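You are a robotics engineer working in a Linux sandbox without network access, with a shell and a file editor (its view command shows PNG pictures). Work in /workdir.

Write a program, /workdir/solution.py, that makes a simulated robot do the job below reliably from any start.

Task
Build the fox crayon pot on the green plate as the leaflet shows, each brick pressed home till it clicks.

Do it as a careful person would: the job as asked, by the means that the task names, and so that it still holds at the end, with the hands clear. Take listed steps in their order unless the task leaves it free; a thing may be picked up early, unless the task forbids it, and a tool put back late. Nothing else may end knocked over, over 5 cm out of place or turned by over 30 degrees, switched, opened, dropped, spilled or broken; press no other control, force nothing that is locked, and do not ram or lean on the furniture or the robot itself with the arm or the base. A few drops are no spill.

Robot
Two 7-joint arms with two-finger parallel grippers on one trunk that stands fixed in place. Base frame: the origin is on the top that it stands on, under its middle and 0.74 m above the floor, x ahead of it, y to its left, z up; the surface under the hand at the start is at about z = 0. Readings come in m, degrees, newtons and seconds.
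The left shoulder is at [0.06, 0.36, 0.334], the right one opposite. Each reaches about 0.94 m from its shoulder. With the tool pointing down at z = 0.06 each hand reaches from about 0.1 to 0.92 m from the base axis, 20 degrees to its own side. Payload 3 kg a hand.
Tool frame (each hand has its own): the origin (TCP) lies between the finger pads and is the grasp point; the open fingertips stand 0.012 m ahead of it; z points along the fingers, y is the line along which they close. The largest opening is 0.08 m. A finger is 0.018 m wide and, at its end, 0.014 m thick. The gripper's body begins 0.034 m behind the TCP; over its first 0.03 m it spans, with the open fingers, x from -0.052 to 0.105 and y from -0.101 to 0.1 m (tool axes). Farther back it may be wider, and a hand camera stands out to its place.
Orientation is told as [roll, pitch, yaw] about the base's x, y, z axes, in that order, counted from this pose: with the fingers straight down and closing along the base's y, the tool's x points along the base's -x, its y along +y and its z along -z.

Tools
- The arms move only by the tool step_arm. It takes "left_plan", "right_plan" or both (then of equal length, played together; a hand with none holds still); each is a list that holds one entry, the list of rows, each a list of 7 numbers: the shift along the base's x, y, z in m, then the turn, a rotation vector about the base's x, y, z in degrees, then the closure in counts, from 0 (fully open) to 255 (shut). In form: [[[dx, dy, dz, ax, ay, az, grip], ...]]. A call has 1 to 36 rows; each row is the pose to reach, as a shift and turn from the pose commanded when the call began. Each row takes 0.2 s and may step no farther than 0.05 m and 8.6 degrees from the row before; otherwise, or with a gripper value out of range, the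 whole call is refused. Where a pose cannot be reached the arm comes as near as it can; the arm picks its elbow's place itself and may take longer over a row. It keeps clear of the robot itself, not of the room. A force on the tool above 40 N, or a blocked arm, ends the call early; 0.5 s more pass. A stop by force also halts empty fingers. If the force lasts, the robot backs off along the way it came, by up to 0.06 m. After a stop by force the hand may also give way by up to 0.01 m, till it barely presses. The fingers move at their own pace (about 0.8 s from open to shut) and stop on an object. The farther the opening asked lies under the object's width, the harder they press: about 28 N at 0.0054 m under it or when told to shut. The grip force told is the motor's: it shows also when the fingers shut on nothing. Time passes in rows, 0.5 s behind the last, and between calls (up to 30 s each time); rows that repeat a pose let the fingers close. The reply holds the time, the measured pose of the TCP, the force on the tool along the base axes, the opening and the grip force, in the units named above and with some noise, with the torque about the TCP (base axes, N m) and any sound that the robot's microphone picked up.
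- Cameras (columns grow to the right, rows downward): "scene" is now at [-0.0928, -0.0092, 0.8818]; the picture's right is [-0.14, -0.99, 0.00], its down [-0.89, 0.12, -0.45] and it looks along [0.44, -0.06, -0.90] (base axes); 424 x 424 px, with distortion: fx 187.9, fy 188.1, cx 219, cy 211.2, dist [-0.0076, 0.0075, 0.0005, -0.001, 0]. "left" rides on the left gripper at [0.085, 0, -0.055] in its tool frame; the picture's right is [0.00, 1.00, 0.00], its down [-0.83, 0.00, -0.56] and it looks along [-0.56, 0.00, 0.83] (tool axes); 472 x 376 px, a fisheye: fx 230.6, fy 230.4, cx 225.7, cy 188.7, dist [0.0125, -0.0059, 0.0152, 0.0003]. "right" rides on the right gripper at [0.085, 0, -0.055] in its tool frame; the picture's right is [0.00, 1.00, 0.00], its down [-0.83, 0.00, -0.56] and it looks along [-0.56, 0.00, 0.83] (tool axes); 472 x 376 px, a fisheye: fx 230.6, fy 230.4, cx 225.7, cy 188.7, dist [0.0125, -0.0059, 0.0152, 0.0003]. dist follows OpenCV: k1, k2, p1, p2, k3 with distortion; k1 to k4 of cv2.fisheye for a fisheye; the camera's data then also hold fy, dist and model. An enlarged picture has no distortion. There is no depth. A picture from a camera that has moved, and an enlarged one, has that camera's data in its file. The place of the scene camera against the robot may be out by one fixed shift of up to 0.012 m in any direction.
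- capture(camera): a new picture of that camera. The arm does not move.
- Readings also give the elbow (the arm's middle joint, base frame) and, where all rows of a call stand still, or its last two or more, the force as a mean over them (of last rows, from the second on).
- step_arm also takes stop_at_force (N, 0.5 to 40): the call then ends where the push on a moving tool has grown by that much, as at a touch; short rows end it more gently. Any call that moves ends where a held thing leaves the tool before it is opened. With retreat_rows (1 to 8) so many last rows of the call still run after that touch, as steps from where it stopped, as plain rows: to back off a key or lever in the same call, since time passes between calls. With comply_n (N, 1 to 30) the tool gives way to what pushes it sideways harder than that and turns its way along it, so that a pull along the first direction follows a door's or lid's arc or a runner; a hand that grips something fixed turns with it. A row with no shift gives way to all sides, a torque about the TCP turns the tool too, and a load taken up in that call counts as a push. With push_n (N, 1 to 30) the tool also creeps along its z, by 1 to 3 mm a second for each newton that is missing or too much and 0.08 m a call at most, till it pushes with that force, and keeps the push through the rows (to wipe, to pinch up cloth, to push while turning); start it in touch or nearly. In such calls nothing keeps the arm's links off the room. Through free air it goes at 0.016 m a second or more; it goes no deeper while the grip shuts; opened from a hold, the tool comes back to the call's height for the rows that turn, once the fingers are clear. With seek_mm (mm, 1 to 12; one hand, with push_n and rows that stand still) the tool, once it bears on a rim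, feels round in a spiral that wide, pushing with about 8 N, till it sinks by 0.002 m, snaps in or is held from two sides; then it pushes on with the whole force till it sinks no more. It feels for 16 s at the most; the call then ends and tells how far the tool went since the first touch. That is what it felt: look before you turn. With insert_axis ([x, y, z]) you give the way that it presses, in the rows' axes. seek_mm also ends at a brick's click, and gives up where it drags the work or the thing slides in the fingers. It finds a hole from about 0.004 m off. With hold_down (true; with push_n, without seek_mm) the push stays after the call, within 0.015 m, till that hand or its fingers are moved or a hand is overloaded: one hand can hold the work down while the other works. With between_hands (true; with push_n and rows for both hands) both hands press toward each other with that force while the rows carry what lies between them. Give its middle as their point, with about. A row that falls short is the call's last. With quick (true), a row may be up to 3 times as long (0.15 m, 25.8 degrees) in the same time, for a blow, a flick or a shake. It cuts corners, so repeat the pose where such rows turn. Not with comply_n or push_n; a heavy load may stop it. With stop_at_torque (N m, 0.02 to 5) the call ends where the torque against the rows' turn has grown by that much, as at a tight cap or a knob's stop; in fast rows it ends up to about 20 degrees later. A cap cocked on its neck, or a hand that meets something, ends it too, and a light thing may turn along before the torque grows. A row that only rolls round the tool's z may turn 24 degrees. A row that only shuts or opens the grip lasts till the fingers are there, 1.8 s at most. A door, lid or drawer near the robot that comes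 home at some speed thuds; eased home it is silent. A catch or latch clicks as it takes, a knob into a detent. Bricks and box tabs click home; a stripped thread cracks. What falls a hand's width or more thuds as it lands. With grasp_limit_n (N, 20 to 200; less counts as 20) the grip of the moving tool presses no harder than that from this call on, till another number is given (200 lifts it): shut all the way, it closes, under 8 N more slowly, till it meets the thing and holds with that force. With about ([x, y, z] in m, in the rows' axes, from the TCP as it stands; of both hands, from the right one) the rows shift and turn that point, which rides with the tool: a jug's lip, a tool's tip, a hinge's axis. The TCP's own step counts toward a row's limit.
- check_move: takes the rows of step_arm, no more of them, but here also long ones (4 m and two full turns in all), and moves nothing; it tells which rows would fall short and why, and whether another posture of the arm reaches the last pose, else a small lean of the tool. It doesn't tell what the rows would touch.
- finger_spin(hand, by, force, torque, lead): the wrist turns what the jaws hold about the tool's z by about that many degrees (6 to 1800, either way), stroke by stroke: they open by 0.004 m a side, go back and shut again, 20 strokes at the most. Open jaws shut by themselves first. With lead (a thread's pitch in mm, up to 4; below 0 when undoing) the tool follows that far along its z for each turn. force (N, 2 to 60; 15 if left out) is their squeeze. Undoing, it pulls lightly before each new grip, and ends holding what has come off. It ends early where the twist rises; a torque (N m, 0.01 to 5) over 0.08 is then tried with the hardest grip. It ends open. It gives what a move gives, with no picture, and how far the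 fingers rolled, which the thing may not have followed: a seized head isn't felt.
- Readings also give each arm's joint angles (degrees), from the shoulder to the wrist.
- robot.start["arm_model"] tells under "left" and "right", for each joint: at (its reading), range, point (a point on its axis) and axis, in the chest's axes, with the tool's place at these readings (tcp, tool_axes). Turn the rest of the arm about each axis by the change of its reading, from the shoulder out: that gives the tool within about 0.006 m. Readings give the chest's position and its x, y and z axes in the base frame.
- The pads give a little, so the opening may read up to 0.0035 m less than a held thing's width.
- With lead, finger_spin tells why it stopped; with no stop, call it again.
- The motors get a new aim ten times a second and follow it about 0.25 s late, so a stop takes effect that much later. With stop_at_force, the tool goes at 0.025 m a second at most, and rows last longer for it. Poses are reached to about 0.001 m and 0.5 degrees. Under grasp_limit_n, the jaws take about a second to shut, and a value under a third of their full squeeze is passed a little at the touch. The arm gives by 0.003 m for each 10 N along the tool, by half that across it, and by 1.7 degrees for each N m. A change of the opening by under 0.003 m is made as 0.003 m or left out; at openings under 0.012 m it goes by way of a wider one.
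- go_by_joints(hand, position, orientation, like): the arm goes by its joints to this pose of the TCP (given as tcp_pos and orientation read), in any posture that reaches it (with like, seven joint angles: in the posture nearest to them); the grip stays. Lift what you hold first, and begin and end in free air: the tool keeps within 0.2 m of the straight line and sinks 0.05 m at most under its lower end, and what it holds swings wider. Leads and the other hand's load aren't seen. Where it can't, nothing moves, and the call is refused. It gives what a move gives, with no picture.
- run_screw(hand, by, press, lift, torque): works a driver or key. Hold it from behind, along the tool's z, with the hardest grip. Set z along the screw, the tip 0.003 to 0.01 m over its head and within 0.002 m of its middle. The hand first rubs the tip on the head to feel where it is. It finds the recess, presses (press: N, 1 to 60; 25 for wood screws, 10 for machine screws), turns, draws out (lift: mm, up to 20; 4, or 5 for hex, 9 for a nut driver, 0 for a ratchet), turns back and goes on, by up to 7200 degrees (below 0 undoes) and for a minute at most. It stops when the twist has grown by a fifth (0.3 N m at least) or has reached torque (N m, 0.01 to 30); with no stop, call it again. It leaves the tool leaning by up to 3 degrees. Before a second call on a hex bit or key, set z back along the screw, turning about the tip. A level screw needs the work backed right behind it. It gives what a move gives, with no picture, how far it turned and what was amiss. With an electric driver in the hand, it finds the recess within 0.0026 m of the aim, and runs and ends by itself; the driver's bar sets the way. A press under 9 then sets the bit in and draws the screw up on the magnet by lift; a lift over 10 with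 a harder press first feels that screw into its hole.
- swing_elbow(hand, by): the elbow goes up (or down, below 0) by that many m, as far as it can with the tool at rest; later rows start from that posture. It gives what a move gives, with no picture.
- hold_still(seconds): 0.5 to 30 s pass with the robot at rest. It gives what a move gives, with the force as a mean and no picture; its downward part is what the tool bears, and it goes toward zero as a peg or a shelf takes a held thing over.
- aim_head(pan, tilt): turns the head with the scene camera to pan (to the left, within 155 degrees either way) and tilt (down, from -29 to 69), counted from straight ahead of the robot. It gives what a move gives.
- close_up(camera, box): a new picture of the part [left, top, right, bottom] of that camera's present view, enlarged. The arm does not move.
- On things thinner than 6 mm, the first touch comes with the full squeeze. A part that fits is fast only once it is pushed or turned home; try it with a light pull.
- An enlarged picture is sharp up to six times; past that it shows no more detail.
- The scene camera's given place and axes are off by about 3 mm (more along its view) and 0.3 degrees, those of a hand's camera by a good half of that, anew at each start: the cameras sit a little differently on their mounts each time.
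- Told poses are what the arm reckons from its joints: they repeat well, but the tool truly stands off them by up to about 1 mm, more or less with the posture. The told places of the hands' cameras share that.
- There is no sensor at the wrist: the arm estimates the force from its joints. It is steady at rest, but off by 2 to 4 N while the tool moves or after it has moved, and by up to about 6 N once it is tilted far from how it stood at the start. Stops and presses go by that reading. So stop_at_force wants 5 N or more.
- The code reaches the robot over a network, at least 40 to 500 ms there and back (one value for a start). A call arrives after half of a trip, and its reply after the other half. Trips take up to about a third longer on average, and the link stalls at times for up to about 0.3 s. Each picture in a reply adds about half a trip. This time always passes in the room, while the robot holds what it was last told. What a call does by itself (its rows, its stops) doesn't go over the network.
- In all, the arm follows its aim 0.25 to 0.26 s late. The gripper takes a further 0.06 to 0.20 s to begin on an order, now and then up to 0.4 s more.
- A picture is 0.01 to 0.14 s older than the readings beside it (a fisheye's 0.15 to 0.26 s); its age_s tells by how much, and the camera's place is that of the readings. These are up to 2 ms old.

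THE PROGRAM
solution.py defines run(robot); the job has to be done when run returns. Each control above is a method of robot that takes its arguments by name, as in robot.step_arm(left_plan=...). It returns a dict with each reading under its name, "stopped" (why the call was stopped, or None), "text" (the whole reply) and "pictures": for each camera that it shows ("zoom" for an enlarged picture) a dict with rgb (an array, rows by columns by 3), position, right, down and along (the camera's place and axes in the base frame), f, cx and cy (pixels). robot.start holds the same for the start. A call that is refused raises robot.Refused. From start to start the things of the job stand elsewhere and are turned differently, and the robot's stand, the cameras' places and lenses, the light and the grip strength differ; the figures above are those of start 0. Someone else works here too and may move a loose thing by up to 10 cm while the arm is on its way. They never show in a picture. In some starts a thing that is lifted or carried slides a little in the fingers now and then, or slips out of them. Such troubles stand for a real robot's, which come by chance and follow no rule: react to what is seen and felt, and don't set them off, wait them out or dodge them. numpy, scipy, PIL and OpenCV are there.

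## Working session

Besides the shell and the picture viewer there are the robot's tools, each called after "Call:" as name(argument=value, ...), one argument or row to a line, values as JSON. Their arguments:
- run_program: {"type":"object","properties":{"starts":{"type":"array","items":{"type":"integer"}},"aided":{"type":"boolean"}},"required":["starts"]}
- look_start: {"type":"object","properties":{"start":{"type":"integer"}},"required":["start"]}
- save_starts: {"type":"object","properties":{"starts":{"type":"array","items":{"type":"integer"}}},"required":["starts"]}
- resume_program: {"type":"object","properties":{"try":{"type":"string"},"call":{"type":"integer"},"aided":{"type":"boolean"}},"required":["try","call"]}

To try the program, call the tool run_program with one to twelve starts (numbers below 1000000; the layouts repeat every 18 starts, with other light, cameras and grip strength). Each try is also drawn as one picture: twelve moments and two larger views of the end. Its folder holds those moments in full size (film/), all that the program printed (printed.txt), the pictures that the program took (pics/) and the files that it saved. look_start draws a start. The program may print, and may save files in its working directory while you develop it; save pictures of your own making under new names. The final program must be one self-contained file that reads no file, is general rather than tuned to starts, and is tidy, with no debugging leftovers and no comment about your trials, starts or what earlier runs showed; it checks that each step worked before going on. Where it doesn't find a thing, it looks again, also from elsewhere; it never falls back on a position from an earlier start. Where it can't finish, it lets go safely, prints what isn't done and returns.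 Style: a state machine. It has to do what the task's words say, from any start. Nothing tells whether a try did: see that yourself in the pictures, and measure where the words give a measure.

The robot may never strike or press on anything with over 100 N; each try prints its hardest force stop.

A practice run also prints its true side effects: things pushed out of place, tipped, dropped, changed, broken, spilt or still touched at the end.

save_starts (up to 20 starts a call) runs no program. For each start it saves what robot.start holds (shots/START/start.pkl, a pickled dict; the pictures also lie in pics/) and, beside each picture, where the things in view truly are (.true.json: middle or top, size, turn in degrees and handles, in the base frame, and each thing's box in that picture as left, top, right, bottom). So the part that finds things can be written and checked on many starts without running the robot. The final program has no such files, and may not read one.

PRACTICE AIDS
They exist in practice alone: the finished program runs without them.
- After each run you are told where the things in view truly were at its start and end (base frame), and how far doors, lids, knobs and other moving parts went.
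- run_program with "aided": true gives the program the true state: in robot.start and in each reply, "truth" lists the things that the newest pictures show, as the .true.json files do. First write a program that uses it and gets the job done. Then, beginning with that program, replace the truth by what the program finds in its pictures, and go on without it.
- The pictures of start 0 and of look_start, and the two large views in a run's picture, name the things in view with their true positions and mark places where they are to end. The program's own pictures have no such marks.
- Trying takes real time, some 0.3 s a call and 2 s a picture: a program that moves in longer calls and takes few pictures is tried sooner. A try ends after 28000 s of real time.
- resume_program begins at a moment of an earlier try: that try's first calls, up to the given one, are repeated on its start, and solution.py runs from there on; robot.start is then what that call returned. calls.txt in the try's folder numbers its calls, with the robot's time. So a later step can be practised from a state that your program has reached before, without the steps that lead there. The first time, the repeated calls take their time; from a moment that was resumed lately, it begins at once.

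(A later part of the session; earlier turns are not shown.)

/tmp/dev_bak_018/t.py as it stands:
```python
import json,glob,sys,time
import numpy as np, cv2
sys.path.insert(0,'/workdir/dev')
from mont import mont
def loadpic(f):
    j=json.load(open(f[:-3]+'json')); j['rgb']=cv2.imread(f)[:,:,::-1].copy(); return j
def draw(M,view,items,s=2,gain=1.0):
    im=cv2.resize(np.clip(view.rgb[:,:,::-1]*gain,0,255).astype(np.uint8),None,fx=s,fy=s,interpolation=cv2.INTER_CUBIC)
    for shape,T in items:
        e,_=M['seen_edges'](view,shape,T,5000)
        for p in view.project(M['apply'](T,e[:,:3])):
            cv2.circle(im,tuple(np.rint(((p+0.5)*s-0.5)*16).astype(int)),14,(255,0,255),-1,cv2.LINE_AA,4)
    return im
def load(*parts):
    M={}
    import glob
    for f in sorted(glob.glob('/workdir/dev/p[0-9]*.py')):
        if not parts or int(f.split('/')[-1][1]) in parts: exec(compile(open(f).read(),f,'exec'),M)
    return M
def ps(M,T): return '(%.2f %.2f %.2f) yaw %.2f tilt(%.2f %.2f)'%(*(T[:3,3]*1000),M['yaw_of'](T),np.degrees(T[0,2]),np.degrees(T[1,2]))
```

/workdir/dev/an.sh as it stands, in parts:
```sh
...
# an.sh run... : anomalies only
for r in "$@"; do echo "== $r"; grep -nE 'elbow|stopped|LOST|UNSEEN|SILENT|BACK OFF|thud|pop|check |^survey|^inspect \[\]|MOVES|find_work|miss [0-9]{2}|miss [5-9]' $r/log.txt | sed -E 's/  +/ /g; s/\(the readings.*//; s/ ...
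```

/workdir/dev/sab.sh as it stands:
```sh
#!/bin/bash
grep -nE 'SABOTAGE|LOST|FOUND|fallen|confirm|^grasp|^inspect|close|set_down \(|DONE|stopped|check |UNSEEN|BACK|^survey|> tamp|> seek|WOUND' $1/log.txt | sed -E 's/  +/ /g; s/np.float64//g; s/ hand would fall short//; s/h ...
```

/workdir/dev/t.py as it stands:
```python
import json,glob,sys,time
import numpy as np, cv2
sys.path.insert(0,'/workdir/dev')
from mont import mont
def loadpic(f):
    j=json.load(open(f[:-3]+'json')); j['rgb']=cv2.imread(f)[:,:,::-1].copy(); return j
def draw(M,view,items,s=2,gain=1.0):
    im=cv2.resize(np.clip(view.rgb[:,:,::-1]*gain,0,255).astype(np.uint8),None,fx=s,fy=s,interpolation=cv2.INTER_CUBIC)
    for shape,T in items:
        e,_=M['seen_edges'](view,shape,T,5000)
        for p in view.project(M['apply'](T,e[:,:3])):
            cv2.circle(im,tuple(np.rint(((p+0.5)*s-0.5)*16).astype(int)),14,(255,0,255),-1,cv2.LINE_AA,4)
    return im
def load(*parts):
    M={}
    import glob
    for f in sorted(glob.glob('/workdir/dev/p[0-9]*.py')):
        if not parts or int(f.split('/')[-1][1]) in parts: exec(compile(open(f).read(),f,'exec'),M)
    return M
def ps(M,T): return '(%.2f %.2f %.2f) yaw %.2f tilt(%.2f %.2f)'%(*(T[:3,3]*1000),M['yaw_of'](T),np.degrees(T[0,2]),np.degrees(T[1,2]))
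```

```bash
cd /workdir; ls runs | tail -3; for r in runs/027_start21 runs/027_start5 runs/027_start24; do echo == $r; grep -cE "SABOTAGE" $r/log.txt; grep -nE "ERROR|Trouble|stopped|N, " $r/log.txt | cut -c1-220 | head; done; n=$(grep -n "SABOTAGE" runs/027_start21/log.txt | tail -1 | cut -d: -f1); tail -n +$n runs/027_start21/log.txt | grep -vE "joints|^> choose" | cut -c1-170 | head -70
```

```text
027_start21
027_start24
027_start5
== runs/027_start21
11
620:ERROR Traceback (most recent call last):
627:    raise Trouble(f"{what} did not work in {most} tries")
628:<run_path>.Trouble: finding the brick did not work in 3 tries
== runs/027_start5
11
720:ERROR Traceback (most recent call last):
725:    raise Trouble("there is no free place to put a brick down")
726:<run_path>.Trouble: there is no free place to put a brick down
803:       2751.6 left [0.3076, 0.1297, 0.0242] miss 0.0 F [0.7, -0.5, 2.0] w 0.0635  stopped in row 2 (left hand): the force on the tool changed by as much as was asked; the commanded pose now lies on the row's line, as
== runs/027_start24
18
68:       127.3 left [0.3303, 0.1746, 0.062] miss 0.0 F [-0.3, -0.2, -1.2] w 0.0  stopped in row 8 (left hand): the held thing left the tool; the commanded pose is now the measured one 
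115:       207.5 left [0.3618, 0.1936, 0.0471] miss 0.0 F [1.3, -0.1, -2.1] w 0.0  stopped in row 6 (left hand): the force on the tool passed its limit at 44 N (the readings are from after the stop); the commanded pose i
120:       217.5 left [0.3619, 0.1933, 0.0462] miss 0.0 F [0.9, -2.4, 0.9] w 0.0  stopped in row 5 (left hand): the force on the tool passed its limit at 44 N (the readings are from after the stop); the commanded pose is
515:       1048.3 left [0.3225, 0.1809, 0.0449] miss 0.0 F [0.5, -0.9, -1.3] w 0.0302 click stopped in row 4 (left hand): the force on the tool passed its limit at 45 N (the readings are from after the stop); the command
637:       1339.4 left [0.3966, 0.1802, 0.0809] miss 0.0 F [1.4, 0.3, -0.5] w 0.0 click stopped in row 8 (left hand): the force on the tool passed its limit at 80 N (the readings are from after the stop); the commanded p
919:ERROR Traceback (most recent call last):
926:    raise Trouble(f"{what} did not work in {most} tries")
927:<run_path>.Trouble: finding the brick did not work in 3 tries
SABOTAGE 10 0.5 True (326.54 364.47 84.70) y90.77 t(39.90 0.38)
> slipped 3366s
LOST (326.57 364.57 84.68) y90.77 t(39.80 0.38)
> seek 3368s
      fallen (172.97 362.34 -2.79) y89.50 t(-0.06 0.17) 0.84 [0.   0.   0.98 0.14 0.01]
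      confirm (173.26 362.06 -2.48) y89.51 t(-0.01 0.59) 0.84 0.86
FOUND black round (173.26 362.06 -2.48) y89.51 t(-0.01 0.59) tilt 1
> survey 3379s
survey [('blackround', 1), ('blueround', 2), ('brownslope', 2), ('orangelong', 3), ('orangesquare', 1), ('whiteround', 1)]
    orange long (310.09 444.63 4.39) y87.55 t(-0.39 0.03) 0.94 [[0.94, 0.0, 0.0, 0.07, 0.0], [0.96, 0.0, 0.0, 0.04, 0.0], [0.99, 0.0, 0.0, 0.01, 0.0], [0.9, 0.0, 0.0, 0.0
    orange long (338.51 36.66 25.61) y172.64 t(4.38 -0.96) 0.87 [[0.53, 0.0, 0.36, 0.57, 0.0], [0.48, 0.0, 0.37, 0.62, 0.0], [0.78, 0.0, 0.11, 0.36, 0.0], [0.72, 0.0, 0.1
    orange square (218.85 -227.75 3.01) y5.49 t(0.11 -0.11) 0.88 [[0.95, 0.0, 0.0, 0.07, 0.0], [0.95, 0.0, 0.0, 0.07, 0.0]]
    blue round (255.62 25.48 3.37) y56.20 t(2.76 0.11) 0.88 [[0.0, 1.0, 0.01, 0.0, 0.0], [0.0, 1.0, 0.01, 0.0, 0.0], [0.0, 1.0, 0.03, 0.0, 0.0], [0.0, 0.98, 0.08, 0.0, 0.
    white round (259.42 -120.14 3.68) y3.13 t(0.34 -0.46) 0.88 [[0.0, 0.0, 0.0, 0.0, 0.99], [0.0, 0.0, 0.0, 0.0, 0.98], [0.0, 0.0, 0.02, 0.0, 0.89], [0.0, 0.0, 0.0, 0.0, 
    brown slope (412.85 475.91 4.24) y139.22 t(-0.69 -0.60) 0.90 [[0.0, 0.0, 0.24, 0.98, 0.0], [0.0, 0.0, 0.27, 0.9, 0.0], [0.0, 0.0, 0.39, 0.95, 0.0], [0.0, 0.0, 0.22, 0
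    blue round (211.67 475.35 4.05) y77.04 t(-14.17 -4.21) 0.83 [[0.0, 0.99, 0.11, 0.0, 0.0], [0.0, 0.99, 0.16, 0.0, 0.0]]
    black round (174.81 362.27 0.26) y-0.43 t(-0.54 0.79) 0.82 [[0.0, 0.0, 0.95, 0.11, 0.01], [0.0, 0.0, 1.0, 0.0, 0.0], [0.0, 0.0, 1.0, 0.0, 0.0], [0.0, 0.0, 1.0, 0.0, 0
    orange long (531.04 252.20 14.07) y-32.19 t(-32.19 -57.81) 0.70 [[1.0, 0.0, 0.0, 0.0, 0.0], [1.0, 0.0, 0.0, 0.0, 0.0], [1.0, 0.0, 0.0, 0.0, 0.0], [1.0, 0.0, 0.0, 0.0,
    brown slope (469.34 385.02 3.40) y144.84 t(-0.41 -0.29) 0.85 [[0.0, 0.0, 0.39, 0.9, 0.0], [0.0, 0.0, 0.36, 0.9, 0.0], [0.0, 0.0, 0.41, 0.89, 0.0], [0.0, 0.0, 0.38, 0.
> survey 3422s
survey [('blackround', 1), ('blueround', 2), ('brownslope', 2), ('orangelong', 3), ('orangesquare', 1), ('whiteround', 1)]
    orange long (309.92 445.49 4.75) y87.53 t(-0.30 -0.14) 0.91 [[0.97, 0.0, 0.0, 0.01, 0.0], [0.94, 0.0, 0.0, 0.07, 0.0], [0.96, 0.0, 0.0, 0.04, 0.0], [0.99, 0.0, 0.0, 0
    orange long (338.54 35.81 26.60) y173.24 t(2.19 0.06) 0.85 [[0.65, 0.0, 0.26, 0.49, 0.0], [0.53, 0.0, 0.36, 0.57, 0.0], [0.48, 0.0, 0.37, 0.62, 0.0], [0.78, 0.0, 0.11
    white round (259.32 -120.88 5.00) y3.05 t(0.50 -0.26) 0.88 [[0.0, 0.0, 0.0, 0.0, 0.99], [0.0, 0.0, 0.0, 0.0, 0.99], [0.0, 0.0, 0.0, 0.0, 0.98], [0.0, 0.0, 0.02, 0.0, 
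    brown slope (412.70 476.96 4.49) y139.02 t(-0.59 -0.21) 0.93 [[0.0, 0.0, 0.35, 0.99, 0.0], [0.0, 0.0, 0.24, 0.98, 0.0], [0.0, 0.0, 0.27, 0.9, 0.0], [0.0, 0.0, 0.39, 0
    orange square (218.84 -228.36 2.91) y5.54 t(-0.01 -0.02) 0.87 [[0.93, 0.0, 0.0, 0.1, 0.0], [0.95, 0.0, 0.0, 0.07, 0.0], [0.95, 0.0, 0.0, 0.07, 0.0]]
    black round (174.65 362.16 0.17) y-0.43 t(-0.14 0.58) 0.87 [[0.0, 0.0, 0.97, 0.09, 0.0], [0.0, 0.0, 0.95, 0.11, 0.01], [0.0, 0.0, 1.0, 0.0, 0.0], [0.0, 0.0, 1.0, 0.0,
    blue round (256.62 24.57 2.34) y56.11 t(-0.01 -0.27) 0.87 [[0.0, 0.98, 0.0, 0.0, 0.0], [0.0, 1.0, 0.01, 0.0, 0.0], [0.0, 1.0, 0.01, 0.0, 0.0], [0.0, 1.0, 0.03, 0.0, 0
    blue round (211.24 475.17 3.85) y76.98 t(-13.31 -4.47) 0.86 [[0.0, 0.99, 0.11, 0.0, 0.0], [0.0, 0.99, 0.11, 0.0, 0.0], [0.0, 0.99, 0.16, 0.0, 0.0]]
    brown slope (469.33 384.28 4.16) y144.77 t(0.06 -0.04) 0.91 [[0.0, 0.0, 0.36, 0.91, 0.0], [0.0, 0.0, 0.39, 0.9, 0.0], [0.0, 0.0, 0.36, 0.9, 0.0], [0.0, 0.0, 0.41, 0.8
    orange long (531.04 252.20 14.07) y-32.19 t(-32.19 -57.81) 0.70 [[1.0, 0.0, 0.0, 0.0, 0.0], [1.0, 0.0, 0.0, 0.0, 0.0], [1.0, 0.0, 0.0, 0.0, 0.0], [1.0, 0.0, 0.0, 0.0,
> survey 3471s
survey [('blackround', 1), ('blueround', 2), ('brownslope', 2), ('orangelong', 3), ('orangesquare', 1), ('whiteround', 1)]
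    orange long (309.56 444.89 4.54) y87.55 t(0.15 0.16) 0.93 [[0.98, 0.0, 0.0, 0.03, 0.0], [0.97, 0.0, 0.0, 0.01, 0.0], [0.94, 0.0, 0.0, 0.07, 0.0], [0.96, 0.0, 0.0, 0.0
    orange long (338.05 37.01 27.88) y172.81 t(-0.20 -0.39) 0.89 [[0.49, 0.0, 0.32, 0.62, 0.0], [0.65, 0.0, 0.26, 0.49, 0.0], [0.53, 0.0, 0.36, 0.57, 0.0], [0.48, 0.0, 0.
    brown slope (469.47 383.19 3.66) y145.03 t(-0.00 -0.31) 0.93 [[0.0, 0.0, 0.28, 0.42, 0.5], [0.0, 0.0, 0.36, 0.91, 0.0], [0.0, 0.0, 0.39, 0.9, 0.0], [0.0, 0.0, 0.36, 0
    white round (259.30 -122.23 4.85) y3.17 t(0.57 0.08) 0.88 [[0.0, 0.0, 0.0, 0.0, 0.99], [0.0, 0.0, 0.0, 0.0, 0.99], [0.0, 0.0, 0.0, 0.0, 0.99], [0.0, 0.0, 0.0, 0.0, 0.
    orange square (218.62 -227.14 3.79) y5.44 t(-0.04 -0.31) 0.87 [[0.94, 0.0, 0.0, 0.08, 0.0], [0.93, 0.0, 0.0, 0.1, 0.0], [0.95, 0.0, 0.0, 0.07, 0.0], [0.95, 0.0, 0.0, 
    blue round (256.37 26.11 3.99) y56.11 t(-0.30 -0.53) 0.86 [[0.0, 0.98, 0.01, 0.0, 0.0], [0.0, 0.98, 0.0, 0.0, 0.0], [0.0, 1.0, 0.01, 0.0, 0.0], [0.0, 1.0, 0.01, 0.0, 
    blue round (211.40 475.16 4.00) y76.93 t(-14.00 -4.17) 0.85 [[0.0, 0.99, 0.13, 0.0, 0.0], [0.0, 0.99, 0.11, 0.0, 0.0], [0.0, 0.99, 0.11, 0.0, 0.0], [0.0, 0.99, 0.16, 
    brown slope (413.45 476.74 3.34) y140.93 t(-2.12 -2.70) 0.88 [[0.0, 0.0, 0.2, 0.98, 0.01], [0.0, 0.0, 0.35, 0.99, 0.0], [0.0, 0.0, 0.24, 0.98, 0.0], [0.0, 0.0, 0.27, 
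    black round (174.65 362.68 0.22) y89.22 t(-0.75 0.26) 0.80 [[0.0, 0.0, 0.58, 0.19, 0.06], [0.0, 0.0, 0.97, 0.09, 0.0], [0.0, 0.0, 0.95, 0.11, 0.01], [0.0, 0.0, 1.0, 0
    orange long (531.04 252.20 14.07) y-32.19 t(-32.19 -57.81) 0.70 [[1.0, 0.0, 0.0, 0.0, 0.0], [1.0, 0.0, 0.0, 0.0, 0.0], [1.0, 0.0, 0.0, 0.0, 0.0], [1.0, 0.0, 0.0, 0.0,
> survey 3526s
ERROR Traceback (most recent call last):
  File "solution.py", line 1964, in run
    state, errors = state(), 0
                    ~~~~~^^
  File "solution.py", line 1641, in survey
    again = self.attempt("finding the brick", 3)
  File "solution.py", line 1382, in attempt
    raise Trouble(f"{what} did not work in {most} tries")
<run_path>.Trouble: finding the brick did not work in 3 tries

> give_up 3526s
```

```bash
cd /workdir; r=runs/027_start5; n=$(grep -n "SABOTAGE" $r/log.txt | tail -1 | cut -d: -f1); tail -n +$n $r/log.txt | grep -vE "joints|^> choose|^    [a-z]" | sed -E 's/  +/ /g; s/np.float64//g' | cut -c1-170 | head -75; echo; r=runs/027_start24; sed -n '60,125p' $r/log.txt | grep -vE "joints|^> choose|^    [a-z]" | sed -E 's/  +/ /g; s/np.float64//g' | cut -c1-190
```

```text
SABOTAGE 10 0.9 True (327.12 -45.30 59.30) y-63.10 t(0.22 0.00)
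> slipped 4011s
LOST (327.22 -45.20 59.30) y-63.60 t(0.22 -0.00)
> seek 4014s
> inspect 4022s
inspect [('black', 'round', '(238.82 -94.10 0.08) y26.94 t(-0.22 -0.19)', (0.83))]
> grasp 4029s
grasp left builds black round hold (0.00 0.00 20.20) y180.00 t(0.00 0.00) w 31.7 open 47.7 stretch 0.414 wind -40
 close (237.88 -94.48 -0.49) y26.78 t(0.35 -0.06) 0.89 [-0.9 -0.4 -0.6]
> carry 4038s
 measure 0.84 0.85 rel (0.64 0.93 34.29) y0.08 t(0.60 -0.11) held (0.21 0.14 -19.48) y179.84 t(-0.44 0.13) work (360.86 -64.34 0.28) y-63.44 t(-0.04 -0.05)
> enter 4043s
 measure 0.84 0.91 rel (-1.18 1.40 7.96) y0.00 t(-0.07 0.04) held (-0.27 0.11 -19.50) y179.80 t(-0.22 0.15) work (360.92 -64.52 0.15) y-63.40 t(-0.01 0.00)
 2627.8 left [0.3177, -0.0863, 0.048] miss 2.3 F [-1.8, 2.0, 7.0] w 0.0302 
 measure 0.89 0.91 rel (0.28 -0.01 3.11) y-0.03 t(-0.76 0.18) held (-1.14 -0.07 -18.97) y179.92 t(0.42 0.03) work (361.40 -64.25 0.29) y-63.25 t(0.04 0.01)
> press 4054s
 2631.2 left [0.3182, -0.087, 0.0447] miss 2.0 F [-1.4, -0.9, 5.6] w 0.0299 click 
> verify 4066s
 measure 0.90 0.92 rel (-0.68 0.04 -0.61) y-0.19 t(0.28 -0.16) held (-0.03 1.43 -47.26) y179.93 t(0.12 0.03) work (361.51 -65.12 0.35) y-63.18 t(-0.02 0.02)
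DONE step 7: black round brick at studs (4, 1) clicked 2635.0
> inspect 4075s
inspect [('orange', 'long', '(392.41 140.98 27.89) y36.14 t(-0.62 1.19)', (0.87))]
> grasp 4105s
grasp left MOVES orange long hold (0.00 -11.62 6.01) y90.00 t(0.00 -26.33) w 63.7 open 79.7 stretch 0.275 wind 24
> set_down 4115s
set_down (314.96 130.06 25.56) y90.00 t(-81.33 0.00)
> seek 4137s
 fallen (317.96 129.30 21.12) y-90.16 t(-89.76 0.16) 0.77 [0.98 0. 0. 0. 0. ]
 confirm (318.15 128.55 21.27) y-90.14 t(-89.86 0.14) 0.77 0.84
FOUND orange long (318.15 128.55 21.27) y-90.14 t(-89.86 0.14) tilt 90
> inspect 4156s
inspect [('orange', 'long', '(318.26 129.76 21.13) y-90.04 t(-89.60 0.03)', (0.71))]
> grasp 4168s
grasp left MOVES orange long hold (0.00 3.61 11.32) y90.00 t(0.00 64.61) w 63.7 open 79.7 stretch 0.242 wind 88
> set_down 4181s
 check left (289.17 95.88 24.19) y130.96 t(-27.61 32.28) 6 left hand would fall short: row 3, 4, 5, 6 (row 3: joint 3, 5 at its end (1 is at the shoulder); short by 0.012
 check left (289.17 95.88 24.19) y130.96 t(-27.61 32.28) 7 left hand would fall short: row 3, 4, 5, 6, 7 (row 3: joint 3, 5 at its end (1 is at the shoulder); short by 0.
 check left (419.02 310.61 24.19) y180.00 t(-45.00 0.00) 6 left hand would fall short: row 3, 4, 5, 6 (row 3: joint 3, 5 at its end (1 is at the shoulder); short by 0.066
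 check left (419.02 310.61 24.19) y180.00 t(-45.00 0.00) 7 left hand would fall short: row 3, 4, 5, 6, 7 (row 3: joint 3, 5 at its end (1 is at the shoulder); short by 0.
 check left (262.83 110.00 24.19) y180.00 t(-45.00 0.00) 6 left hand would fall short: row 3, 4, 5, 6 (row 3: joint 3, 5 at its end (1 is at the shoulder); short by 0.02 
 check left (262.83 110.00 24.19) y180.00 t(-45.00 0.00) 6 left hand would fall short: row 3, 4, 5, 6 (row 3: joint 3, 5 at its end (1 is at the shoulder); short by 0.039
 check left (262.83 90.00 24.19) y180.00 t(-45.00 0.00) 6 left hand would fall short: row 3, 4, 5, 6 (row 3: joint 3, 5 at its end (1 is at the shoulder); short by 0.02 m
 check left (262.83 90.00 24.19) y180.00 t(-45.00 0.00) 6 left hand would fall short: row 3, 4, 5, 6 (row 3: joint 3, 5 at its end (1 is at the shoulder); short by 0.039 
 check left (281.79 87.81 24.19) y129.18 t(-26.54 33.24) 6 left hand would fall short: row 3, 4, 5, 6 (row 3: joint 3, 5 at its end (1 is at the shoulder); short by 0.015
 check left (281.79 87.81 24.19) y129.18 t(-26.54 33.24) 7 left hand would fall short: row 3, 4, 5, 6, 7 (row 3: joint 3, 5 at its end (1 is at the shoulder); short by 0.
 check left (242.83 90.00 24.19) y180.00 t(-45.00 0.00) 6 left hand would fall short: row 3, 4, 5, 6 (row 3: joint 3, 5 at its end (1 is at the shoulder); short by 0.026 
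 check left (242.83 90.00 24.19) y180.00 t(-45.00 0.00) 7 left hand would fall short: row 3, 4, 5, 6, 7 (row 3: joint 3, 5 at its end (1 is at the shoulder); short by 0.0
 check left (240.00 67.17 24.19) y90.00 t(-0.00 45.00) 7 left hand would fall short: row 3, 4, 5, 6, 7 (row 3: joint 3, 5 at its end (1 is at the shoulder); short by 0.01
 check left (240.00 67.17 24.19) y90.00 t(-0.00 45.00) 8 left hand would fall short: row 3, 4, 5, 6, 7, 8 (row 3: joint 3, 5 at its end (1 is at the shoulder); short by 0
 check left (222.83 90.00 24.19) y180.00 t(-45.00 0.00) 6 left hand would fall short: row 3, 4, 5, 6 (row 3: joint 3, 5 at its end (1 is at the shoulder); short by 0.032 
 check left (222.83 90.00 24.19) y180.00 t(-45.00 0.00) 7 left hand would fall short: row 3, 4, 5, 6, 7 (row 3: joint 3, 5 at its end (1 is at the shoulder); short by 0.0
 check left (157.17 -110.00 24.19) y-0.00 t(45.00 -0.00) 10 left hand would fall short: row 3, 4, 5, 6, 7, 8, 9, 10 (row 3: joint 3, 5 at its end (1 is at the shoulder); 
 check left (157.17 -110.00 24.19) y-0.00 t(45.00 -0.00) 11 left hand would fall short: row 3, 4, 5, 6, 7, 8, 9, 10, 11 (row 3: joint 3, 5 at its end (1 is at the shoulde
 check left (301.88 87.89 24.19) y131.64 t(-28.03 31.90) 6 left hand would fall short: row 3, 4, 5, 6 (row 3: joint 3, 5 at its end (1 is at the shoulder); short by 0.01 
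 check left (301.88 87.89 24.19) y131.64 t(-28.03 31.90) 7 left hand would fall short: row 3, 4, 5, 6, 7 (row 3: joint 3, 5 at its end (1 is at the shoulder); short by 0.
 check left (177.17 -110.00 24.19) y-0.00 t(45.00 -0.00) 10 left hand would fall short: row 3, 4, 5, 6, 7, 8, 9, 10 (row 3: joint 3, 5 at its end (1 is at the shoulder); 
 check left (177.17 -110.00 24.19) y-0.00 t(45.00 -0.00) 11 left hand would fall short: row 3, 4, 5, 6, 7, 8, 9, 10, 11 (row 3: joint 3, 5 at its end (1 is at the shoulde
 check left (257.17 70.00 24.19) y-0.00 t(45.00 -0.00) 10 left hand would fall short: row 3, 4, 5, 6, 7, 8, 9, 10 (row 3: joint 3, 5 at its end (1 is at the shoulder); sh
 check left (257.17 70.00 24.19) y-0.00 t(45.00 -0.00) 11 left hand would fall short: row 3, 4, 5, 6, 7, 8, 9, 10, 11 (row 3: joint 3, 5 at its end (1 is at the shoulder)
 check left (342.11 108.12 24.19) y138.25 t(-31.84 28.09) 6 left hand would fall short: row 3, 4, 5, 6 (row 3: joint 3, 5 at its end (1 is at the shoulder); short by 0.00
 check left (342.11 108.12 24.19) y138.25 t(-31.84 28.09) 7 left hand would fall short: row 3, 4, 5, 6, 7 (row 3: joint 3, 5 at its end (1 is at the shoulder); short by 0
 check left (320.00 87.17 24.19) y90.00 t(-0.00 45.00) 7 left hand would fall short: row 3, 4, 5, 6, 7 (row 3: joint 3, 5 at its end (1 is at the shoulder); short by 0.00
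 check left (320.00 87.17 24.19) y90.00 t(-0.00 45.00) 8 left hand would fall short: row 3, 4, 5, 6, 7, 8 (row 3: joint 3, 5 at its end (1 is at the shoulder); short by 0
 check left (222.83 70.00 24.19) y180.00 t(-45.00 0.00) 6 left hand would fall short: row 3, 4, 5, 6 (row 3: joint 3, 5 at its end (1 is at the shoulder); short by 0.034 
 check left (222.83 70.00 24.19) y180.00 t(-45.00 0.00) 7 left hand would fall short: row 3, 4, 5, 6, 7 (row 3: joint 3, 5 at its end (1 is at the shoulder); short by 0.0
 check left (281.71 67.75 24.19) y127.19 t(-25.31 34.28) 6 left hand would fall short: row 3, 4, 5, 6 (row 3: joint 3, 5 at its end (1 is at the shoulder); short by 0.02 
 check left (281.71 67.75 24.19) y127.19 t(-25.31 34.28) 7 left hand would fall short: row 3, 4, 5, 6, 7 (row 3: joint 3, 5 at its end (1 is at the shoulder); short by 0.
 check left (308.30 130.06 24.19) y180.00 t(-45.00 0.00) 6 left hand would fall short: row 3, 4, 5, 6 (row 3: joint 3, 5 at its end (1 is at the shoulder); short by 0.008
 check left (308.30 130.06 24.19) y180.00 t(-45.00 0.00) 6 left hand would fall short: row 3, 4, 5, 6 (row 3: joint 3, 5 at its end (1 is at the shoulder); short by 0.039
 check left (307.28 129.17 24.19) y180.00 t(-45.00 0.00) 6 left hand would fall short: row 3, 4, 5, 6 (row 3: joint 3, 5 at its end (1 is at the shoulder); short by 0.008
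 check left (307.28 129.17 24.19) y180.00 t(-45.00 0.00) 6 left hand would fall short: row 3, 4, 5, 6 (row 3: joint 3, 5 at its end (1 is at the shoulder); short by 0.039
 check left (202.83 70.00 24.19) y180.00 t(-45.00 0.00) 6 left hand would fall short: row 3, 4, 5, 6 (row 3: joint 3, 5 at its end (1 is at the shoulder); short by 0.04 m
 check left (202.83 70.00 24.19) y180.00 t(-45.00 0.00) 7 left hand would fall short: row 3, 4, 5, 6, 7 (row 3: joint 3, 5 at its end (1 is at the shoulder); short by 0.0
 check left (337.17 90.00 24.19) y-0.00 t(45.00 -0.00) 9 left hand would fall short: row 3, 4, 5, 6, 7 (row 3: joint 3, 5 at its end (1 is at the shoulder); short by 0.00
 check left (337.17 90.00 24.19) y-0.00 t(45.00 -0.00) 10 left hand would fall short: row 3, 4, 5, 6, 7, 8 (row 3: joint 3, 5 at its end (1 is at the shoulder); short by 

> inspect 140s
inspect [('white', 'long', '(279.12 123.69 6.35) y132.15 t(-16.34 -14.16)', (0.81))]
> grasp 145s
grasp left builds white long hold (0.00 0.00 20.20) y90.00 t(0.00 0.00) w 63.7 open 79.7 stretch 0.267 wind -44
 close (278.22 123.44 5.83) y132.03 t(-15.86 -14.14) 0.93 [-0.9 -0.3 -0.5]
> carry 154s
 127.3 left [0.3303, 0.1746, 0.062] miss 0.0 F [-0.3, -0.2, -1.2] w 0.0 stopped in row 8 (left hand): the held thing left the tool; the commanded pose is now the measured one 
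> slipped 157s
LOST (330.28 174.57 41.80) y151.30 t(0.05 0.09)
> seek 160s
 fallen (307.57 155.52 10.69) y152.25 t(-0.56 -0.27) 0.92 [0. 0. 0. 0. 1.]
 confirm (307.38 155.14 10.49) y152.20 t(-0.48 -0.25) 0.92 0.90
FOUND white long (307.38 155.14 10.49) y152.20 t(-0.48 -0.25) tilt 1
> inspect 176s
inspect [('white', 'long', '(306.84 155.26 11.28) y152.25 t(-0.71 -0.03)', (0.89))]
> grasp 180s
grasp left builds white long hold (0.00 0.00 20.20) y180.00 t(0.00 0.00) w 31.7 open 47.7 stretch 0.250 wind 57
 close (306.80 154.82 10.66) y152.21 t(-0.32 -0.07) 0.92 [-0. -0.4 -0.6]
> carry 187s
 measure 0.86 0.83 rel (0.38 -0.11 35.46) y-0.13 t(0.32 -0.39) held (-0.57 -0.31 -20.06) y179.79 t(-0.32 0.31) work (358.40 158.12 -0.22) y-119.28 t(-0.27 -0.06)
> enter 192s
 measure 0.87 0.80 rel (-0.21 -0.11 7.30) y-0.03 t(0.01 -0.00) held (-0.57 -0.58 -19.97) y179.84 t(-0.45 0.28) work (358.00 158.09 0.21) y-119.33 t(-0.18 -0.04)
 157.7 left [0.331, 0.1738, 0.0296] miss 2.6 F [-0.2, 1.0, 6.1] w 0.0308 
 measure 0.87 0.78 rel (-0.10 0.04 3.17) y-0.10 t(-0.01 0.07) held (-0.31 -0.41 -19.78) y179.86 t(-0.44 0.25) work (358.40 158.22 0.33) y-119.24 t(-0.18 0.00)
> press 200s
 160.5 left [0.3315, 0.1733, 0.0264] miss 2.1 F [-0.1, 0.1, 7.3] w 0.0308 click 
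> verify 209s
 measure 0.92 0.84 rel (0.04 -0.01 0.09) y-0.02 t(0.06 0.19) held (0.78 -0.88 -47.68) y179.97 t(-0.37 0.11) work (358.95 158.08 0.18) y-119.21 t(-0.14 -0.03)
DONE step 2: white long brick at studs (4, 2) clicked 163.5
> inspect 209s
inspect [('white', 'square', '(157.68 60.41 0.84) y40.05 t(-0.49 -0.28)', (0.83))]
> grasp 215s
grasp left builds white square hold (0.00 0.00 20.20) y180.00 t(0.00 0.00) w 31.7 open 47.7 stretch 0.251 wind -23
 close (157.11 60.28 0.03) y39.91 t(0.04 0.27) 0.93 [-0.6 -0.1 -0.8]
> carry 224s
SABOTAGE 1 1.0 True (360.85 195.31 42.50) y60.70 t(-0.14 -0.04)
> slipped 231s
LOST (360.85 195.31 42.50) y60.70 t(-0.14 -0.04)
> seek 233s
 fallen (361.51 195.82 10.66) y-29.63 t(0.63 0.64) 0.90 [0. 0. 0. 0. 1.]
 confirm (361.65 195.74 9.81) y-29.74 t(0.40 0.15) 0.90 0.89
 confirm (361.84 195.96 29.32) y-119.76 t(-0.56 -0.14) 0.50 0.46
FOUND white square (361.65 195.74 9.81) y-29.74 t(0.40 0.15) tilt 0
> verify 255s
 measure 0.92 0.88 rel (-0.14 1.35 4.00) y-0.38 t(0.30 0.85) held (-29.31 -0.79 -71.22) y-0.80 t(-3.58 0.89) work (359.11 158.52 0.01) y-119.23 t(-0.16 -0.09)
> tamp 256s
 205.9 left [0.3614, 0.194, 0.0461] miss 6.3 F [-1.0, 1.6, 16.6] w 0.0 [29.7, 10.9, -0.4, 164.2, 1.8, 4.9, -1.2]
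 207.5 left [0.3618, 0.1936, 0.0471] miss 0.0 F [1.3, -0.1, -2.1] w 0.0 stopped in row 6 (left hand): the force on the tool passed its limit at 44 N (the readings are from after the stop); t
> verify 269s
 measure 0.89 0.86 rel (-0.57 1.86 4.12) y-1.23 t(-0.71 0.58) held (0.57 1.64 -50.67) y-1.76 t(-0.61 0.39) work (359.65 158.17 0.09) y-119.23 t(-0.14 -0.02)
> tamp 270s
 216.0 left [0.3618, 0.1938, 0.0461] miss 6.2 F [-4.7, 4.0, 21.2] w 0.0 [29.5, 11.0, -0.4, 164.0, 0.6, 5.0, -0.4]
 217.5 left [0.3619, 0.1933, 0.0462] miss 0.0 F [0.9, -2.4, 0.9] w 0.0 stopped in row 5 (left hand): the force on the tool passed its limit at 44 N (the readings are from after the stop); th
> verify 282s
 measure 0.89 0.86 rel (-0.58 3.70 4.15) y-1.56 t(-0.56 0.51) held (-0.42 4.66 -51.14) y-2.35 t(-0.56 0.46) work (360.22 159.91 0.10) y-119.19 t(-0.12 -0.01)
> inspect 283s
inspect [('white', 'square', '(363.17 199.84 11.83) y-30.67 t(-0.19 0.48)', (0.91))]
```

```bash
cd /workdir; r=runs/027_start24; sed -n '615,645p' $r/log.txt | grep -vE "joints|^> choose|^    [a-z]" | sed -E 's/  +/ /g; s/np.float64//g' | cut -c1-190; echo ......; n=$(grep -n "SABOTAGE" $r/log.txt | tail -1 | cut -d: -f1); tail -n +$n $r/log.txt | grep -vE "joints|^> choose" | sed -E 's/  +/ /g; s/np.float64//g' | cut -c1-150 | head -75
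```

```text
> inspect 1876s
inspect [('orange', 'square', '(220.46 -210.75 6.12) y71.26 t(-1.26 0.64)', (0.89))]
> grasp 1888s
grasp left builds orange square hold (7.00 -0.00 20.20) y180.00 t(0.00 0.00) w 31.7 open 47.7 stretch 0.506 wind 10
 close (218.89 -212.86 5.66) y70.82 t(-0.20 0.54) 0.85 [-1.6 -2.1 -0.5]
> carry 1898s
SABOTAGE 13 1.0 True (393.97 181.65 78.74) y152.20 t(-0.22 0.23)
> slipped 1905s
LOST (393.87 181.65 78.64) y152.20 t(-0.22 0.23)
> seek 1906s
 fallen (394.12 181.78 49.27) y-118.85 t(-0.70 1.16) 0.92 [1. 0. 0. 0.03 0. ]
 confirm (394.32 181.52 48.53) y-118.57 t(-0.87 1.31) 0.92 0.86
 confirm (394.10 182.03 67.78) y61.39 t(0.78 -1.23) 0.60 0.61
FOUND orange square (394.32 181.52 48.53) y-118.57 t(-0.87 1.31) tilt 2
> verify 1923s
 measure 0.89 0.80 rel (0.17 -1.09 4.27) y-1.32 t(-0.82 -1.03) held (-30.39 0.05 -68.22) y-90.88 t(-1.16 0.64) work (365.83 160.19 0.12) y-117.56 t(-0.05 -0.06)
> tamp 1924s
 1339.4 left [0.3966, 0.1802, 0.0809] miss 0.0 F [1.4, 0.3, -0.5] w 0.0 click stopped in row 8 (left hand): the force on the tool passed its limit at 80 N (the readings are from after the st
> verify 1933s
 measure 0.90 0.79 rel (-0.02 -0.04 -0.03) y-0.22 t(-0.07 -0.02) held (1.60 0.03 -54.99) y-89.66 t(0.05 0.12) work (366.89 159.73 0.28) y-117.54 t(-0.14 0.02)
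DONE step 8: orange square brick at studs (2, 5) clicked 1342.0
> inspect 1937s
inspect [('orange', 'square', '(442.79 230.28 23.88) y133.96 t(0.81 1.69)', (0.83))]
> grasp 1946s
......
SABOTAGE 17 0.9 True (373.17 220.92 78.20) y-117.70 t(-0.27 0.14)
> slipped 2925s
LOST (373.17 221.02 78.20) y-117.70 t(-0.27 0.14)
> seek 2927s
 fallen (463.48 275.15 16.66) y-19.10 t(-26.99 30.70) 0.80 [0. 0. 0.39 0.99 0. ]
 confirm (462.65 274.58 17.62) y-18.61 t(-26.23 31.30) 0.80 0.80
FOUND brown slope (462.65 274.58 17.62) y-18.61 t(-26.23 31.30) tilt 137
> inspect 2939s
inspect [('brown', 'slope', '(439.73 505.27 4.62) y161.58 t(-1.20 -0.47)', (0.77))]
> grasp 2943s
grasp left builds brown slope hold (-5.00 0.00 20.20) y180.00 t(0.00 0.00) w 31.7 open 47.7 stretch 0.334 wind 6
 close (440.13 504.20 5.29) y161.31 t(-0.42 -0.34) 0.93 [ 0.4 -1.1 0.7]
> carry 2948s
 measure 0.83 0.74 rel (0.26 -0.29 14.70) y-0.24 t(0.40 -0.20) held (-5.78 -0.13 -19.46) y179.94 t(0.06 0.18) work (369.07 161.20 0.09) y-117.92 t(-0.
> enter 2954s
 measure 0.79 0.76 rel (-0.19 0.18 7.80) y0.01 t(0.05 0.01) held (-5.85 -0.41 -19.73) y179.69 t(0.03 0.33) work (369.08 161.28 0.09) y-117.92 t(-0.13 
 measure 0.80 0.76 rel (-0.40 0.03 2.56) y0.57 t(-1.00 0.60) held (-5.57 -0.31 -19.72) y-179.67 t(1.01 -0.30) work (369.44 160.77 0.15) y-117.83 t(-0.
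> press 2963s
 2066.0 left [0.3729, 0.201, 0.084] miss 2.2 F [-1.2, 0.5, 5.6] w 0.0308 click 
> verify 2974s
 measure 0.82 0.78 rel (-0.69 0.35 -0.41) y-1.03 t(1.19 -1.17) held (-5.56 -1.00 -48.29) y179.04 t(-0.14 0.71) work (369.65 160.26 0.22) y-117.93 t(-0
DONE step 11: brown slope brick at studs (2, 3) clicked 2069.0
> survey 2976s
survey [('brownslope', 1), ('whiteround', 1)]
 white round (461.47 -112.04 4.54) y52.82 t(-1.02 -0.22) 0.86 [[0.0, 0.0, 0.0, 0.0, 0.91], [0.0, 0.0, 0.0, 0.0, 1.0], [0.0, 0.0, 0.0, 0.0, 1.0], [0.0,
 brown slope (462.34 275.25 19.02) y-20.02 t(-27.06 30.23) 0.71 [[0.0, 0.0, 0.38, 1.0, 0.0], [0.0, 0.0, 0.0, 1.0, 0.0], [0.0, 0.0, 0.0, 1.0, 0.0], [0.
> survey 3009s
survey [('brownslope', 1), ('whiteround', 1)]
 white round (461.72 -112.27 4.97) y53.10 t(-0.82 -0.25) 0.87 [[0.0, 0.0, 0.0, 0.0, 0.94], [0.0, 0.0, 0.0, 0.0, 0.91], [0.0, 0.0, 0.0, 0.0, 1.0], [0.0
 brown slope (461.37 275.45 19.98) y-19.16 t(-28.19 31.25) 0.78 [[0.0, 0.0, 0.27, 0.97, 0.0], [0.0, 0.0, 0.38, 1.0, 0.0], [0.0, 0.0, 0.0, 1.0, 0.0], [
> survey 3037s
survey [('brownslope', 1), ('whiteround', 1)]
 white round (462.64 -112.62 5.47) y53.13 t(-0.92 0.45) 0.86 [[0.0, 0.0, 0.0, 0.0, 0.99], [0.0, 0.0, 0.0, 0.0, 0.94], [0.0, 0.0, 0.0, 0.0, 0.91], [0.0
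 brown slope (462.25 275.12 18.74) y-20.60 t(-25.25 29.32) 0.68 [[0.0, 0.0, 0.41, 1.0, 0.0], [0.0, 0.0, 0.27, 0.97, 0.0], [0.0, 0.0, 0.38, 1.0, 0.0], 
> survey 3068s
ERROR Traceback (most recent call last):
 File "solution.py", line 1964, in run
 state, errors = state(), 0
 ~~~~~^^
 File "solution.py", line 1641, in survey
 again = self.attempt("finding the brick", 3)
 File "solution.py", line 1382, in attempt
 raise Trouble(f"{what} did not work in {most} tries")
<run_path>.Trouble: finding the brick did not work in 3 tries

> give_up 3068s
```

```bash
cd /workdir; grep -hoE "limit at [0-9]+ N" runs/0[12]*/log.txt | sort | uniq -c; echo; grep -lE "limit at (4[5-9]|[5-9][0-9]) N" runs/0[12]*/log.txt; echo; for r in runs/019_* runs/025_* runs/026_*; do echo -n "$r tamp $(grep -c '^> tamp' $r/log.txt) "; grep -B1 '^> tamp' $r/log.txt | grep -oE 'rel \([^)]*\)' | tr '\n' ' '; echo; done; cat dev/b10.py | head -50
```

```text
      1 limit at 100 N
      1 limit at 106 N
      1 limit at 157 N
      1 limit at 170 N
      1 limit at 171 N
      1 limit at 266 N
     10 limit at 40 N
      1 limit at 41 N
      2 limit at 44 N
      1 limit at 45 N
      1 limit at 51 N
      1 limit at 69 N
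      1 limit at 80 N
      1 limit at 84 N
      1 limit at 90 N
      1 limit at 94 N

runs/017_start2/log.txt
runs/018_start5/log.txt
runs/027_start24/log.txt

runs/019_start0 tamp 0 
runs/019_start19 tamp 0 
runs/019_start3 tamp 0 
runs/019_start5 tamp 0 
runs/019_start6 tamp 0 
runs/019_start7 tamp 0 
runs/025_start1 tamp 3 rel (0.18 -0.04 0.25) rel (-0.05 -0.15 3.18) rel (0.10 -0.12 2.91) 
runs/025_start18 tamp 0 
runs/025_start7 tamp 0 
runs/026_start18 tamp 5 rel (-0.24 -0.01 -0.03) rel (0.35 -0.10 0.39) rel (-0.00 -0.17 2.75) rel (0.16 0.16 2.91) rel (0.60 0.10 -0.40) 
runs/026_start22 tamp 2 rel (-0.16 -0.29 2.58) rel (0.22 0.22 2.89) 
runs/026_start7 tamp 3 rel (0.42 -0.09 0.06) rel (0.23 -0.11 2.77) rel (-0.01 -0.07 2.92) 
from b9 import *
rng=np.random.default_rng(int(sys.argv[1])); fs=sorted(glob.glob('/workdir/runs/024_*/*odd.pkl'))
bad=[]; T=[]
for it in range(int(sys.argv[2])):
    s,d=scene_of(fs[rng.integers(len(fs))]); kind=rng.choice(['long','square','round','slope'],p=[.4,.25,.25,.1]); sh=SHAPES[kind]
    turns=resting_turns(kind)
    while True:
        Rm=turns[rng.integers(45,len(turns))]
        p=np.r_[s.work[:2,3]+rng.normal(0,[0.08,0.16]),0]
        F=pose(p,turn=Rm); F=moved(F,(0.003-sh.lowest(F))*UP); b=Brick(kind,F,.8,[np.eye(5)[0]])
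        E=apply(F,sh.edges[:,:3])
        if s.on_table(E).all() and min(a.bearing(p)[0] for a in arms)>0.14 and not s.leaflet.covers(E).any() and np.linalg.norm(s.obstacles(b.middle)[:,None,:2]-E[::8,:2],axis=2).min(initial=1)>0.002: break
    s.bricks.append(b); t=time.time()
    pl=next(s.plans(arms,[b],False,lambda a,b:0),None); T.append(time.time()-t)
    if pl is None:
        near=min([np.linalg.norm(o.middle-b.middle) for o in s.bricks if o is not b],default=1)
        print('NONE',kind,np.round(b.middle*1000),'tilt %.0f'%tilt_of(F),'count',s.count,'work',np.round(apply(np.linalg.inv(s.work),b.middle)[:2]*1000),'near %.0f'%(near*1000),'reach %.0f'%(1000*min(a.bearing(p)[0] for a in arms)),'leaf %.0f'%(1000*apply(np.linalg.inv(s.leaflet.frame),b.middle)[0]))
    else: bad.append(tilt_of(way_down(sh,pl.hold.tool,pl.hold.width)[1]@np.linalg.inv(pl.hold.tool))-tilt_of(F))
print(len(bad),np.round(np.percentile(T,[50,90,100]),1),np.histogram(bad,[-200,-85,-60,-40,-10,200])[0])
```

```bash
cd /workdir; for r in runs/017_start2 runs/018_start5; do echo == $r; grep -nE -B3 "limit at (4[5-9]|[5-9][0-9]|[0-9]{3}) N" $r/log.txt | sed -E 's/  +/ /g; s/np.float64//g; s/\(the readings.*//' | cut -c1-190 | head -40; done; cat dev/b9.py | head -40
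```

```text
== runs/017_start2
1-> start 0s
2: 9.2 right [0.3674, -0.5994, 0.3012] miss 0.0 F [1.0, 4.5, 1.3] w 0.0801 stopped in row 12 (right hand): the force on the tool passed its limit at 84 N 
3-> find_plate_and_leaflet 7s
4: 10.3 right [0.367, -0.5997, 0.3012] miss 0.0 F [0.9, 3.6, 2.4] w 0.0801 stopped in row 2 (right hand): the force on the tool passed its limit at 51 N 
--
12-calibrate right (373.32 86.47 -1.31) y-91.97 t(0.01 -0.18) 0.786839694493207
13-mount [ 3.45 -1.52 1.44 369.57 86.89]
14-> survey 41s
15: 59.5 right [0.3594, -0.5983, 0.3001] miss 0.0 F [-0.2, 4.5, 2.7] w 0.0801 stopped in row 9 (right hand): the force on the tool passed its limit at 90 N 
--
141- measure 0.83 0.85 rel (0.47 -0.03 -0.22) y0.01 t(-0.33 0.21) held (13.32 0.43 -50.70) y-0.19 t(-0.24 -0.29) work (369.67 87.81 0.59) y-92.10 t(0.29 -0.02)
142-DONE step 4: orange long brick at studs (3, 7) clicked 250.7
143-> choose 329s
144: 256.5 right [0.3612, -0.5986, 0.2972] miss 0.0 F [1.1, 5.0, 2.1] w 0.0367 stopped in row 23 (right hand): the force on the tool passed its limit at 171 N 
--
218- measure 0.90 0.82 rel (0.17 0.03 -0.04) y0.15 t(0.41 -0.09) held (0.03 -0.44 -55.35) y-0.10 t(0.19 -0.37) work (368.92 88.23 0.50) y-92.15 t(0.17 -0.23)
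219-DONE step 6: orange long brick at studs (5, 7) clicked 398.9
220-> choose 566s
221: 404.6 right [0.3612, -0.5987, 0.2965] miss 0.0 F [-0.4, 1.4, 2.3] w 0.0494 stopped in row 22 (right hand): the force on the tool passed its limit at 100 N 
--
255- measure 0.83 0.77 rel (-0.08 -0.72 -0.21) y0.32 t(-0.00 0.54) held (-0.59 -0.08 -50.27) y90.21 t(-0.74 -0.26) work (367.68 87.58 0.59) y-92.81 t(0.05 -0.21)
256-DONE step 8: orange long brick at studs (6, 6) clicked 465.7
257-> choose 674s
258: 471.4 right [0.3621, -0.5982, 0.2974] miss 0.0 F [0.6, 5.5, -0.3] w 0.0686 stopped in row 22 (right hand): the force on the tool passed its limit at 69 N 
--
368- measure 0.77 0.83 rel (0.28 0.36 -0.55) y0.14 t(0.18 -0.33) held (1.11 -0.66 -55.71) y-45.01 t(-0.28 -0.52) work (368.56 86.32 0.59) y-92.15 t(0.01 -0.09)
369-DONE step 10: blue round brick at studs (2, 3) clicked 665.4
370-> choose 970s
371: 671.3 right [0.3594, -0.5987, 0.2978] miss 0.0 F [0.7, 4.4, -0.2] w 0.0497 stopped in row 23 (right hand): the force on the tool passed its limit at 266 N 
--
401-DONE step 10: blue round brick at studs (6, 3) clicked 726.1
402-> choose 1061s
403-> survey 1061s
404: 746.0 right [0.3597, -0.5979, 0.3] miss 0.0 F [2.4, 0.4, 2.1] w 0.0497 stopped in row 9 (right hand): the force on the tool passed its limit at 157 N 
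--
406- white round (436.60 -324.63 6.15) y41.55 t(-0.83 -0.15) 0.84 [[0.0, 0.0, 0.0], [0.0, 0.0, 0.0]]
407-> choose 1098s
408-> survey 1098s
409: 771.8 right [0.3593, -0.5988, 0.2989] miss 0.0 F [0.2, 2.2, 4.2] w 0.0497 stopped in row 10 (right hand): the force on the tool passed its limit at 170 N 
--
== runs/018_start5
402- 745.2 right [0.229, 0.2021, 0.1908] miss 495.0 F [-0.1, 0.4, -1.3] w 0.0368 [-68.7, -21.5, 140.4, 118.1, 18.9, 46.5, -7.3]
403- 749.2 right [0.229, 0.2021, 0.1908] miss 767.7 F [-0.1, 0.4, -1.3] w 0.0368 [-68.7, -21.5, 140.4, 118.1, 18.9, 46.5, -7.3]
404- 752.7 right [0.229, 0.2021, 0.1908] miss 795.1 F [-0.1, 0.5, -1.3] w 0.0368 [-68.7, -21.5, 140.4, 118.1, 18.9, 46.5, -7.3]
405: 761.5 left [0.3603, 0.1504, 0.2433] miss 0.0 F [0.7, 2.1, 0.5] w 0.0496 stopped in row 6 (right hand): the force on the tool passed its limit at 94 N 
from t import *
import pickle,re
from collections import Counter
M=load(1,2,3,4,5); M['log']=lambda *a:None; M['ps']=lambda T: ps(M,T); M['st']=lambda *a:None
globals().update({k:v for k,v in M.items() if k not in('ps','log')})
class R: pass
robot=R(); robot.start=pickle.load(open(sorted(glob.glob('/workdir/shots/*/start.pkl'))[0],'rb'))
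arms=[Arm(robot,s,dict(robot.start)) for s in ('left','right')]
def scene_of(f):
    d=pickle.load(open(f,'rb')); s=Scene(); s.work=d['work']; s.count=d['count']; s.bricks=[Brick(*b) for b in d['bricks']]; s.leaflet=Leaflet(*d['leaflet']); s.middle_y=d['middle']; return s,d
def frame_of(x,y,z,yaw,tx,ty,sign=1):
    zx,zy=np.sin(np.radians([tx,ty])); Z=np.array([zx,zy,sign*np.sqrt(max(0,1-zx*zx-zy*zy))])
    h=np.array([np.cos(np.radians(yaw)),np.sin(np.radians(yaw)),0]); n=np.cross(UP,h); X=unit(np.cross(n,Z)); X*=np.sign(X@h)
    return pose(np.array([x,y,z])/1000,turn=np.c_[X,np.cross(Z,X),Z])
def why(s,b):
    c=Counter(); pts=s.obstacles(b.middle,[b])
    for a in arms:
        for h in holds(b):
            T=b.frame@h.tool
            r='strain' if strain(a,T)==np.inf else 'wrist' if not s.wrist_is_clear(a,T) else 'head' if headroom(T,h.width+.006,min(b.shape.lowest(b.frame),.008))<0 else 'room' if not s.pick_opening(b,h,pts) else 'ok'
            c[a.side,r]+=1
    return dict(c)
if __name__=='__main__':
  for f,kind,fr in (('024_start21/387_confirm.pkl','round',(222.9,265.4,14,-63.4,64.0,25.9)),('024_start5/374_confirm.pkl','square',(371.0,-59.4,48.6,-154.1,36.1,-4.8))):
    s,d=scene_of('/workdir/runs/'+f); b=Brick(kind,frame_of(*fr),0.8,[np.eye(5)[0]]); s.bricks.append(b)
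    t=time.time(); print(why(s,b),time.time()-t)
```

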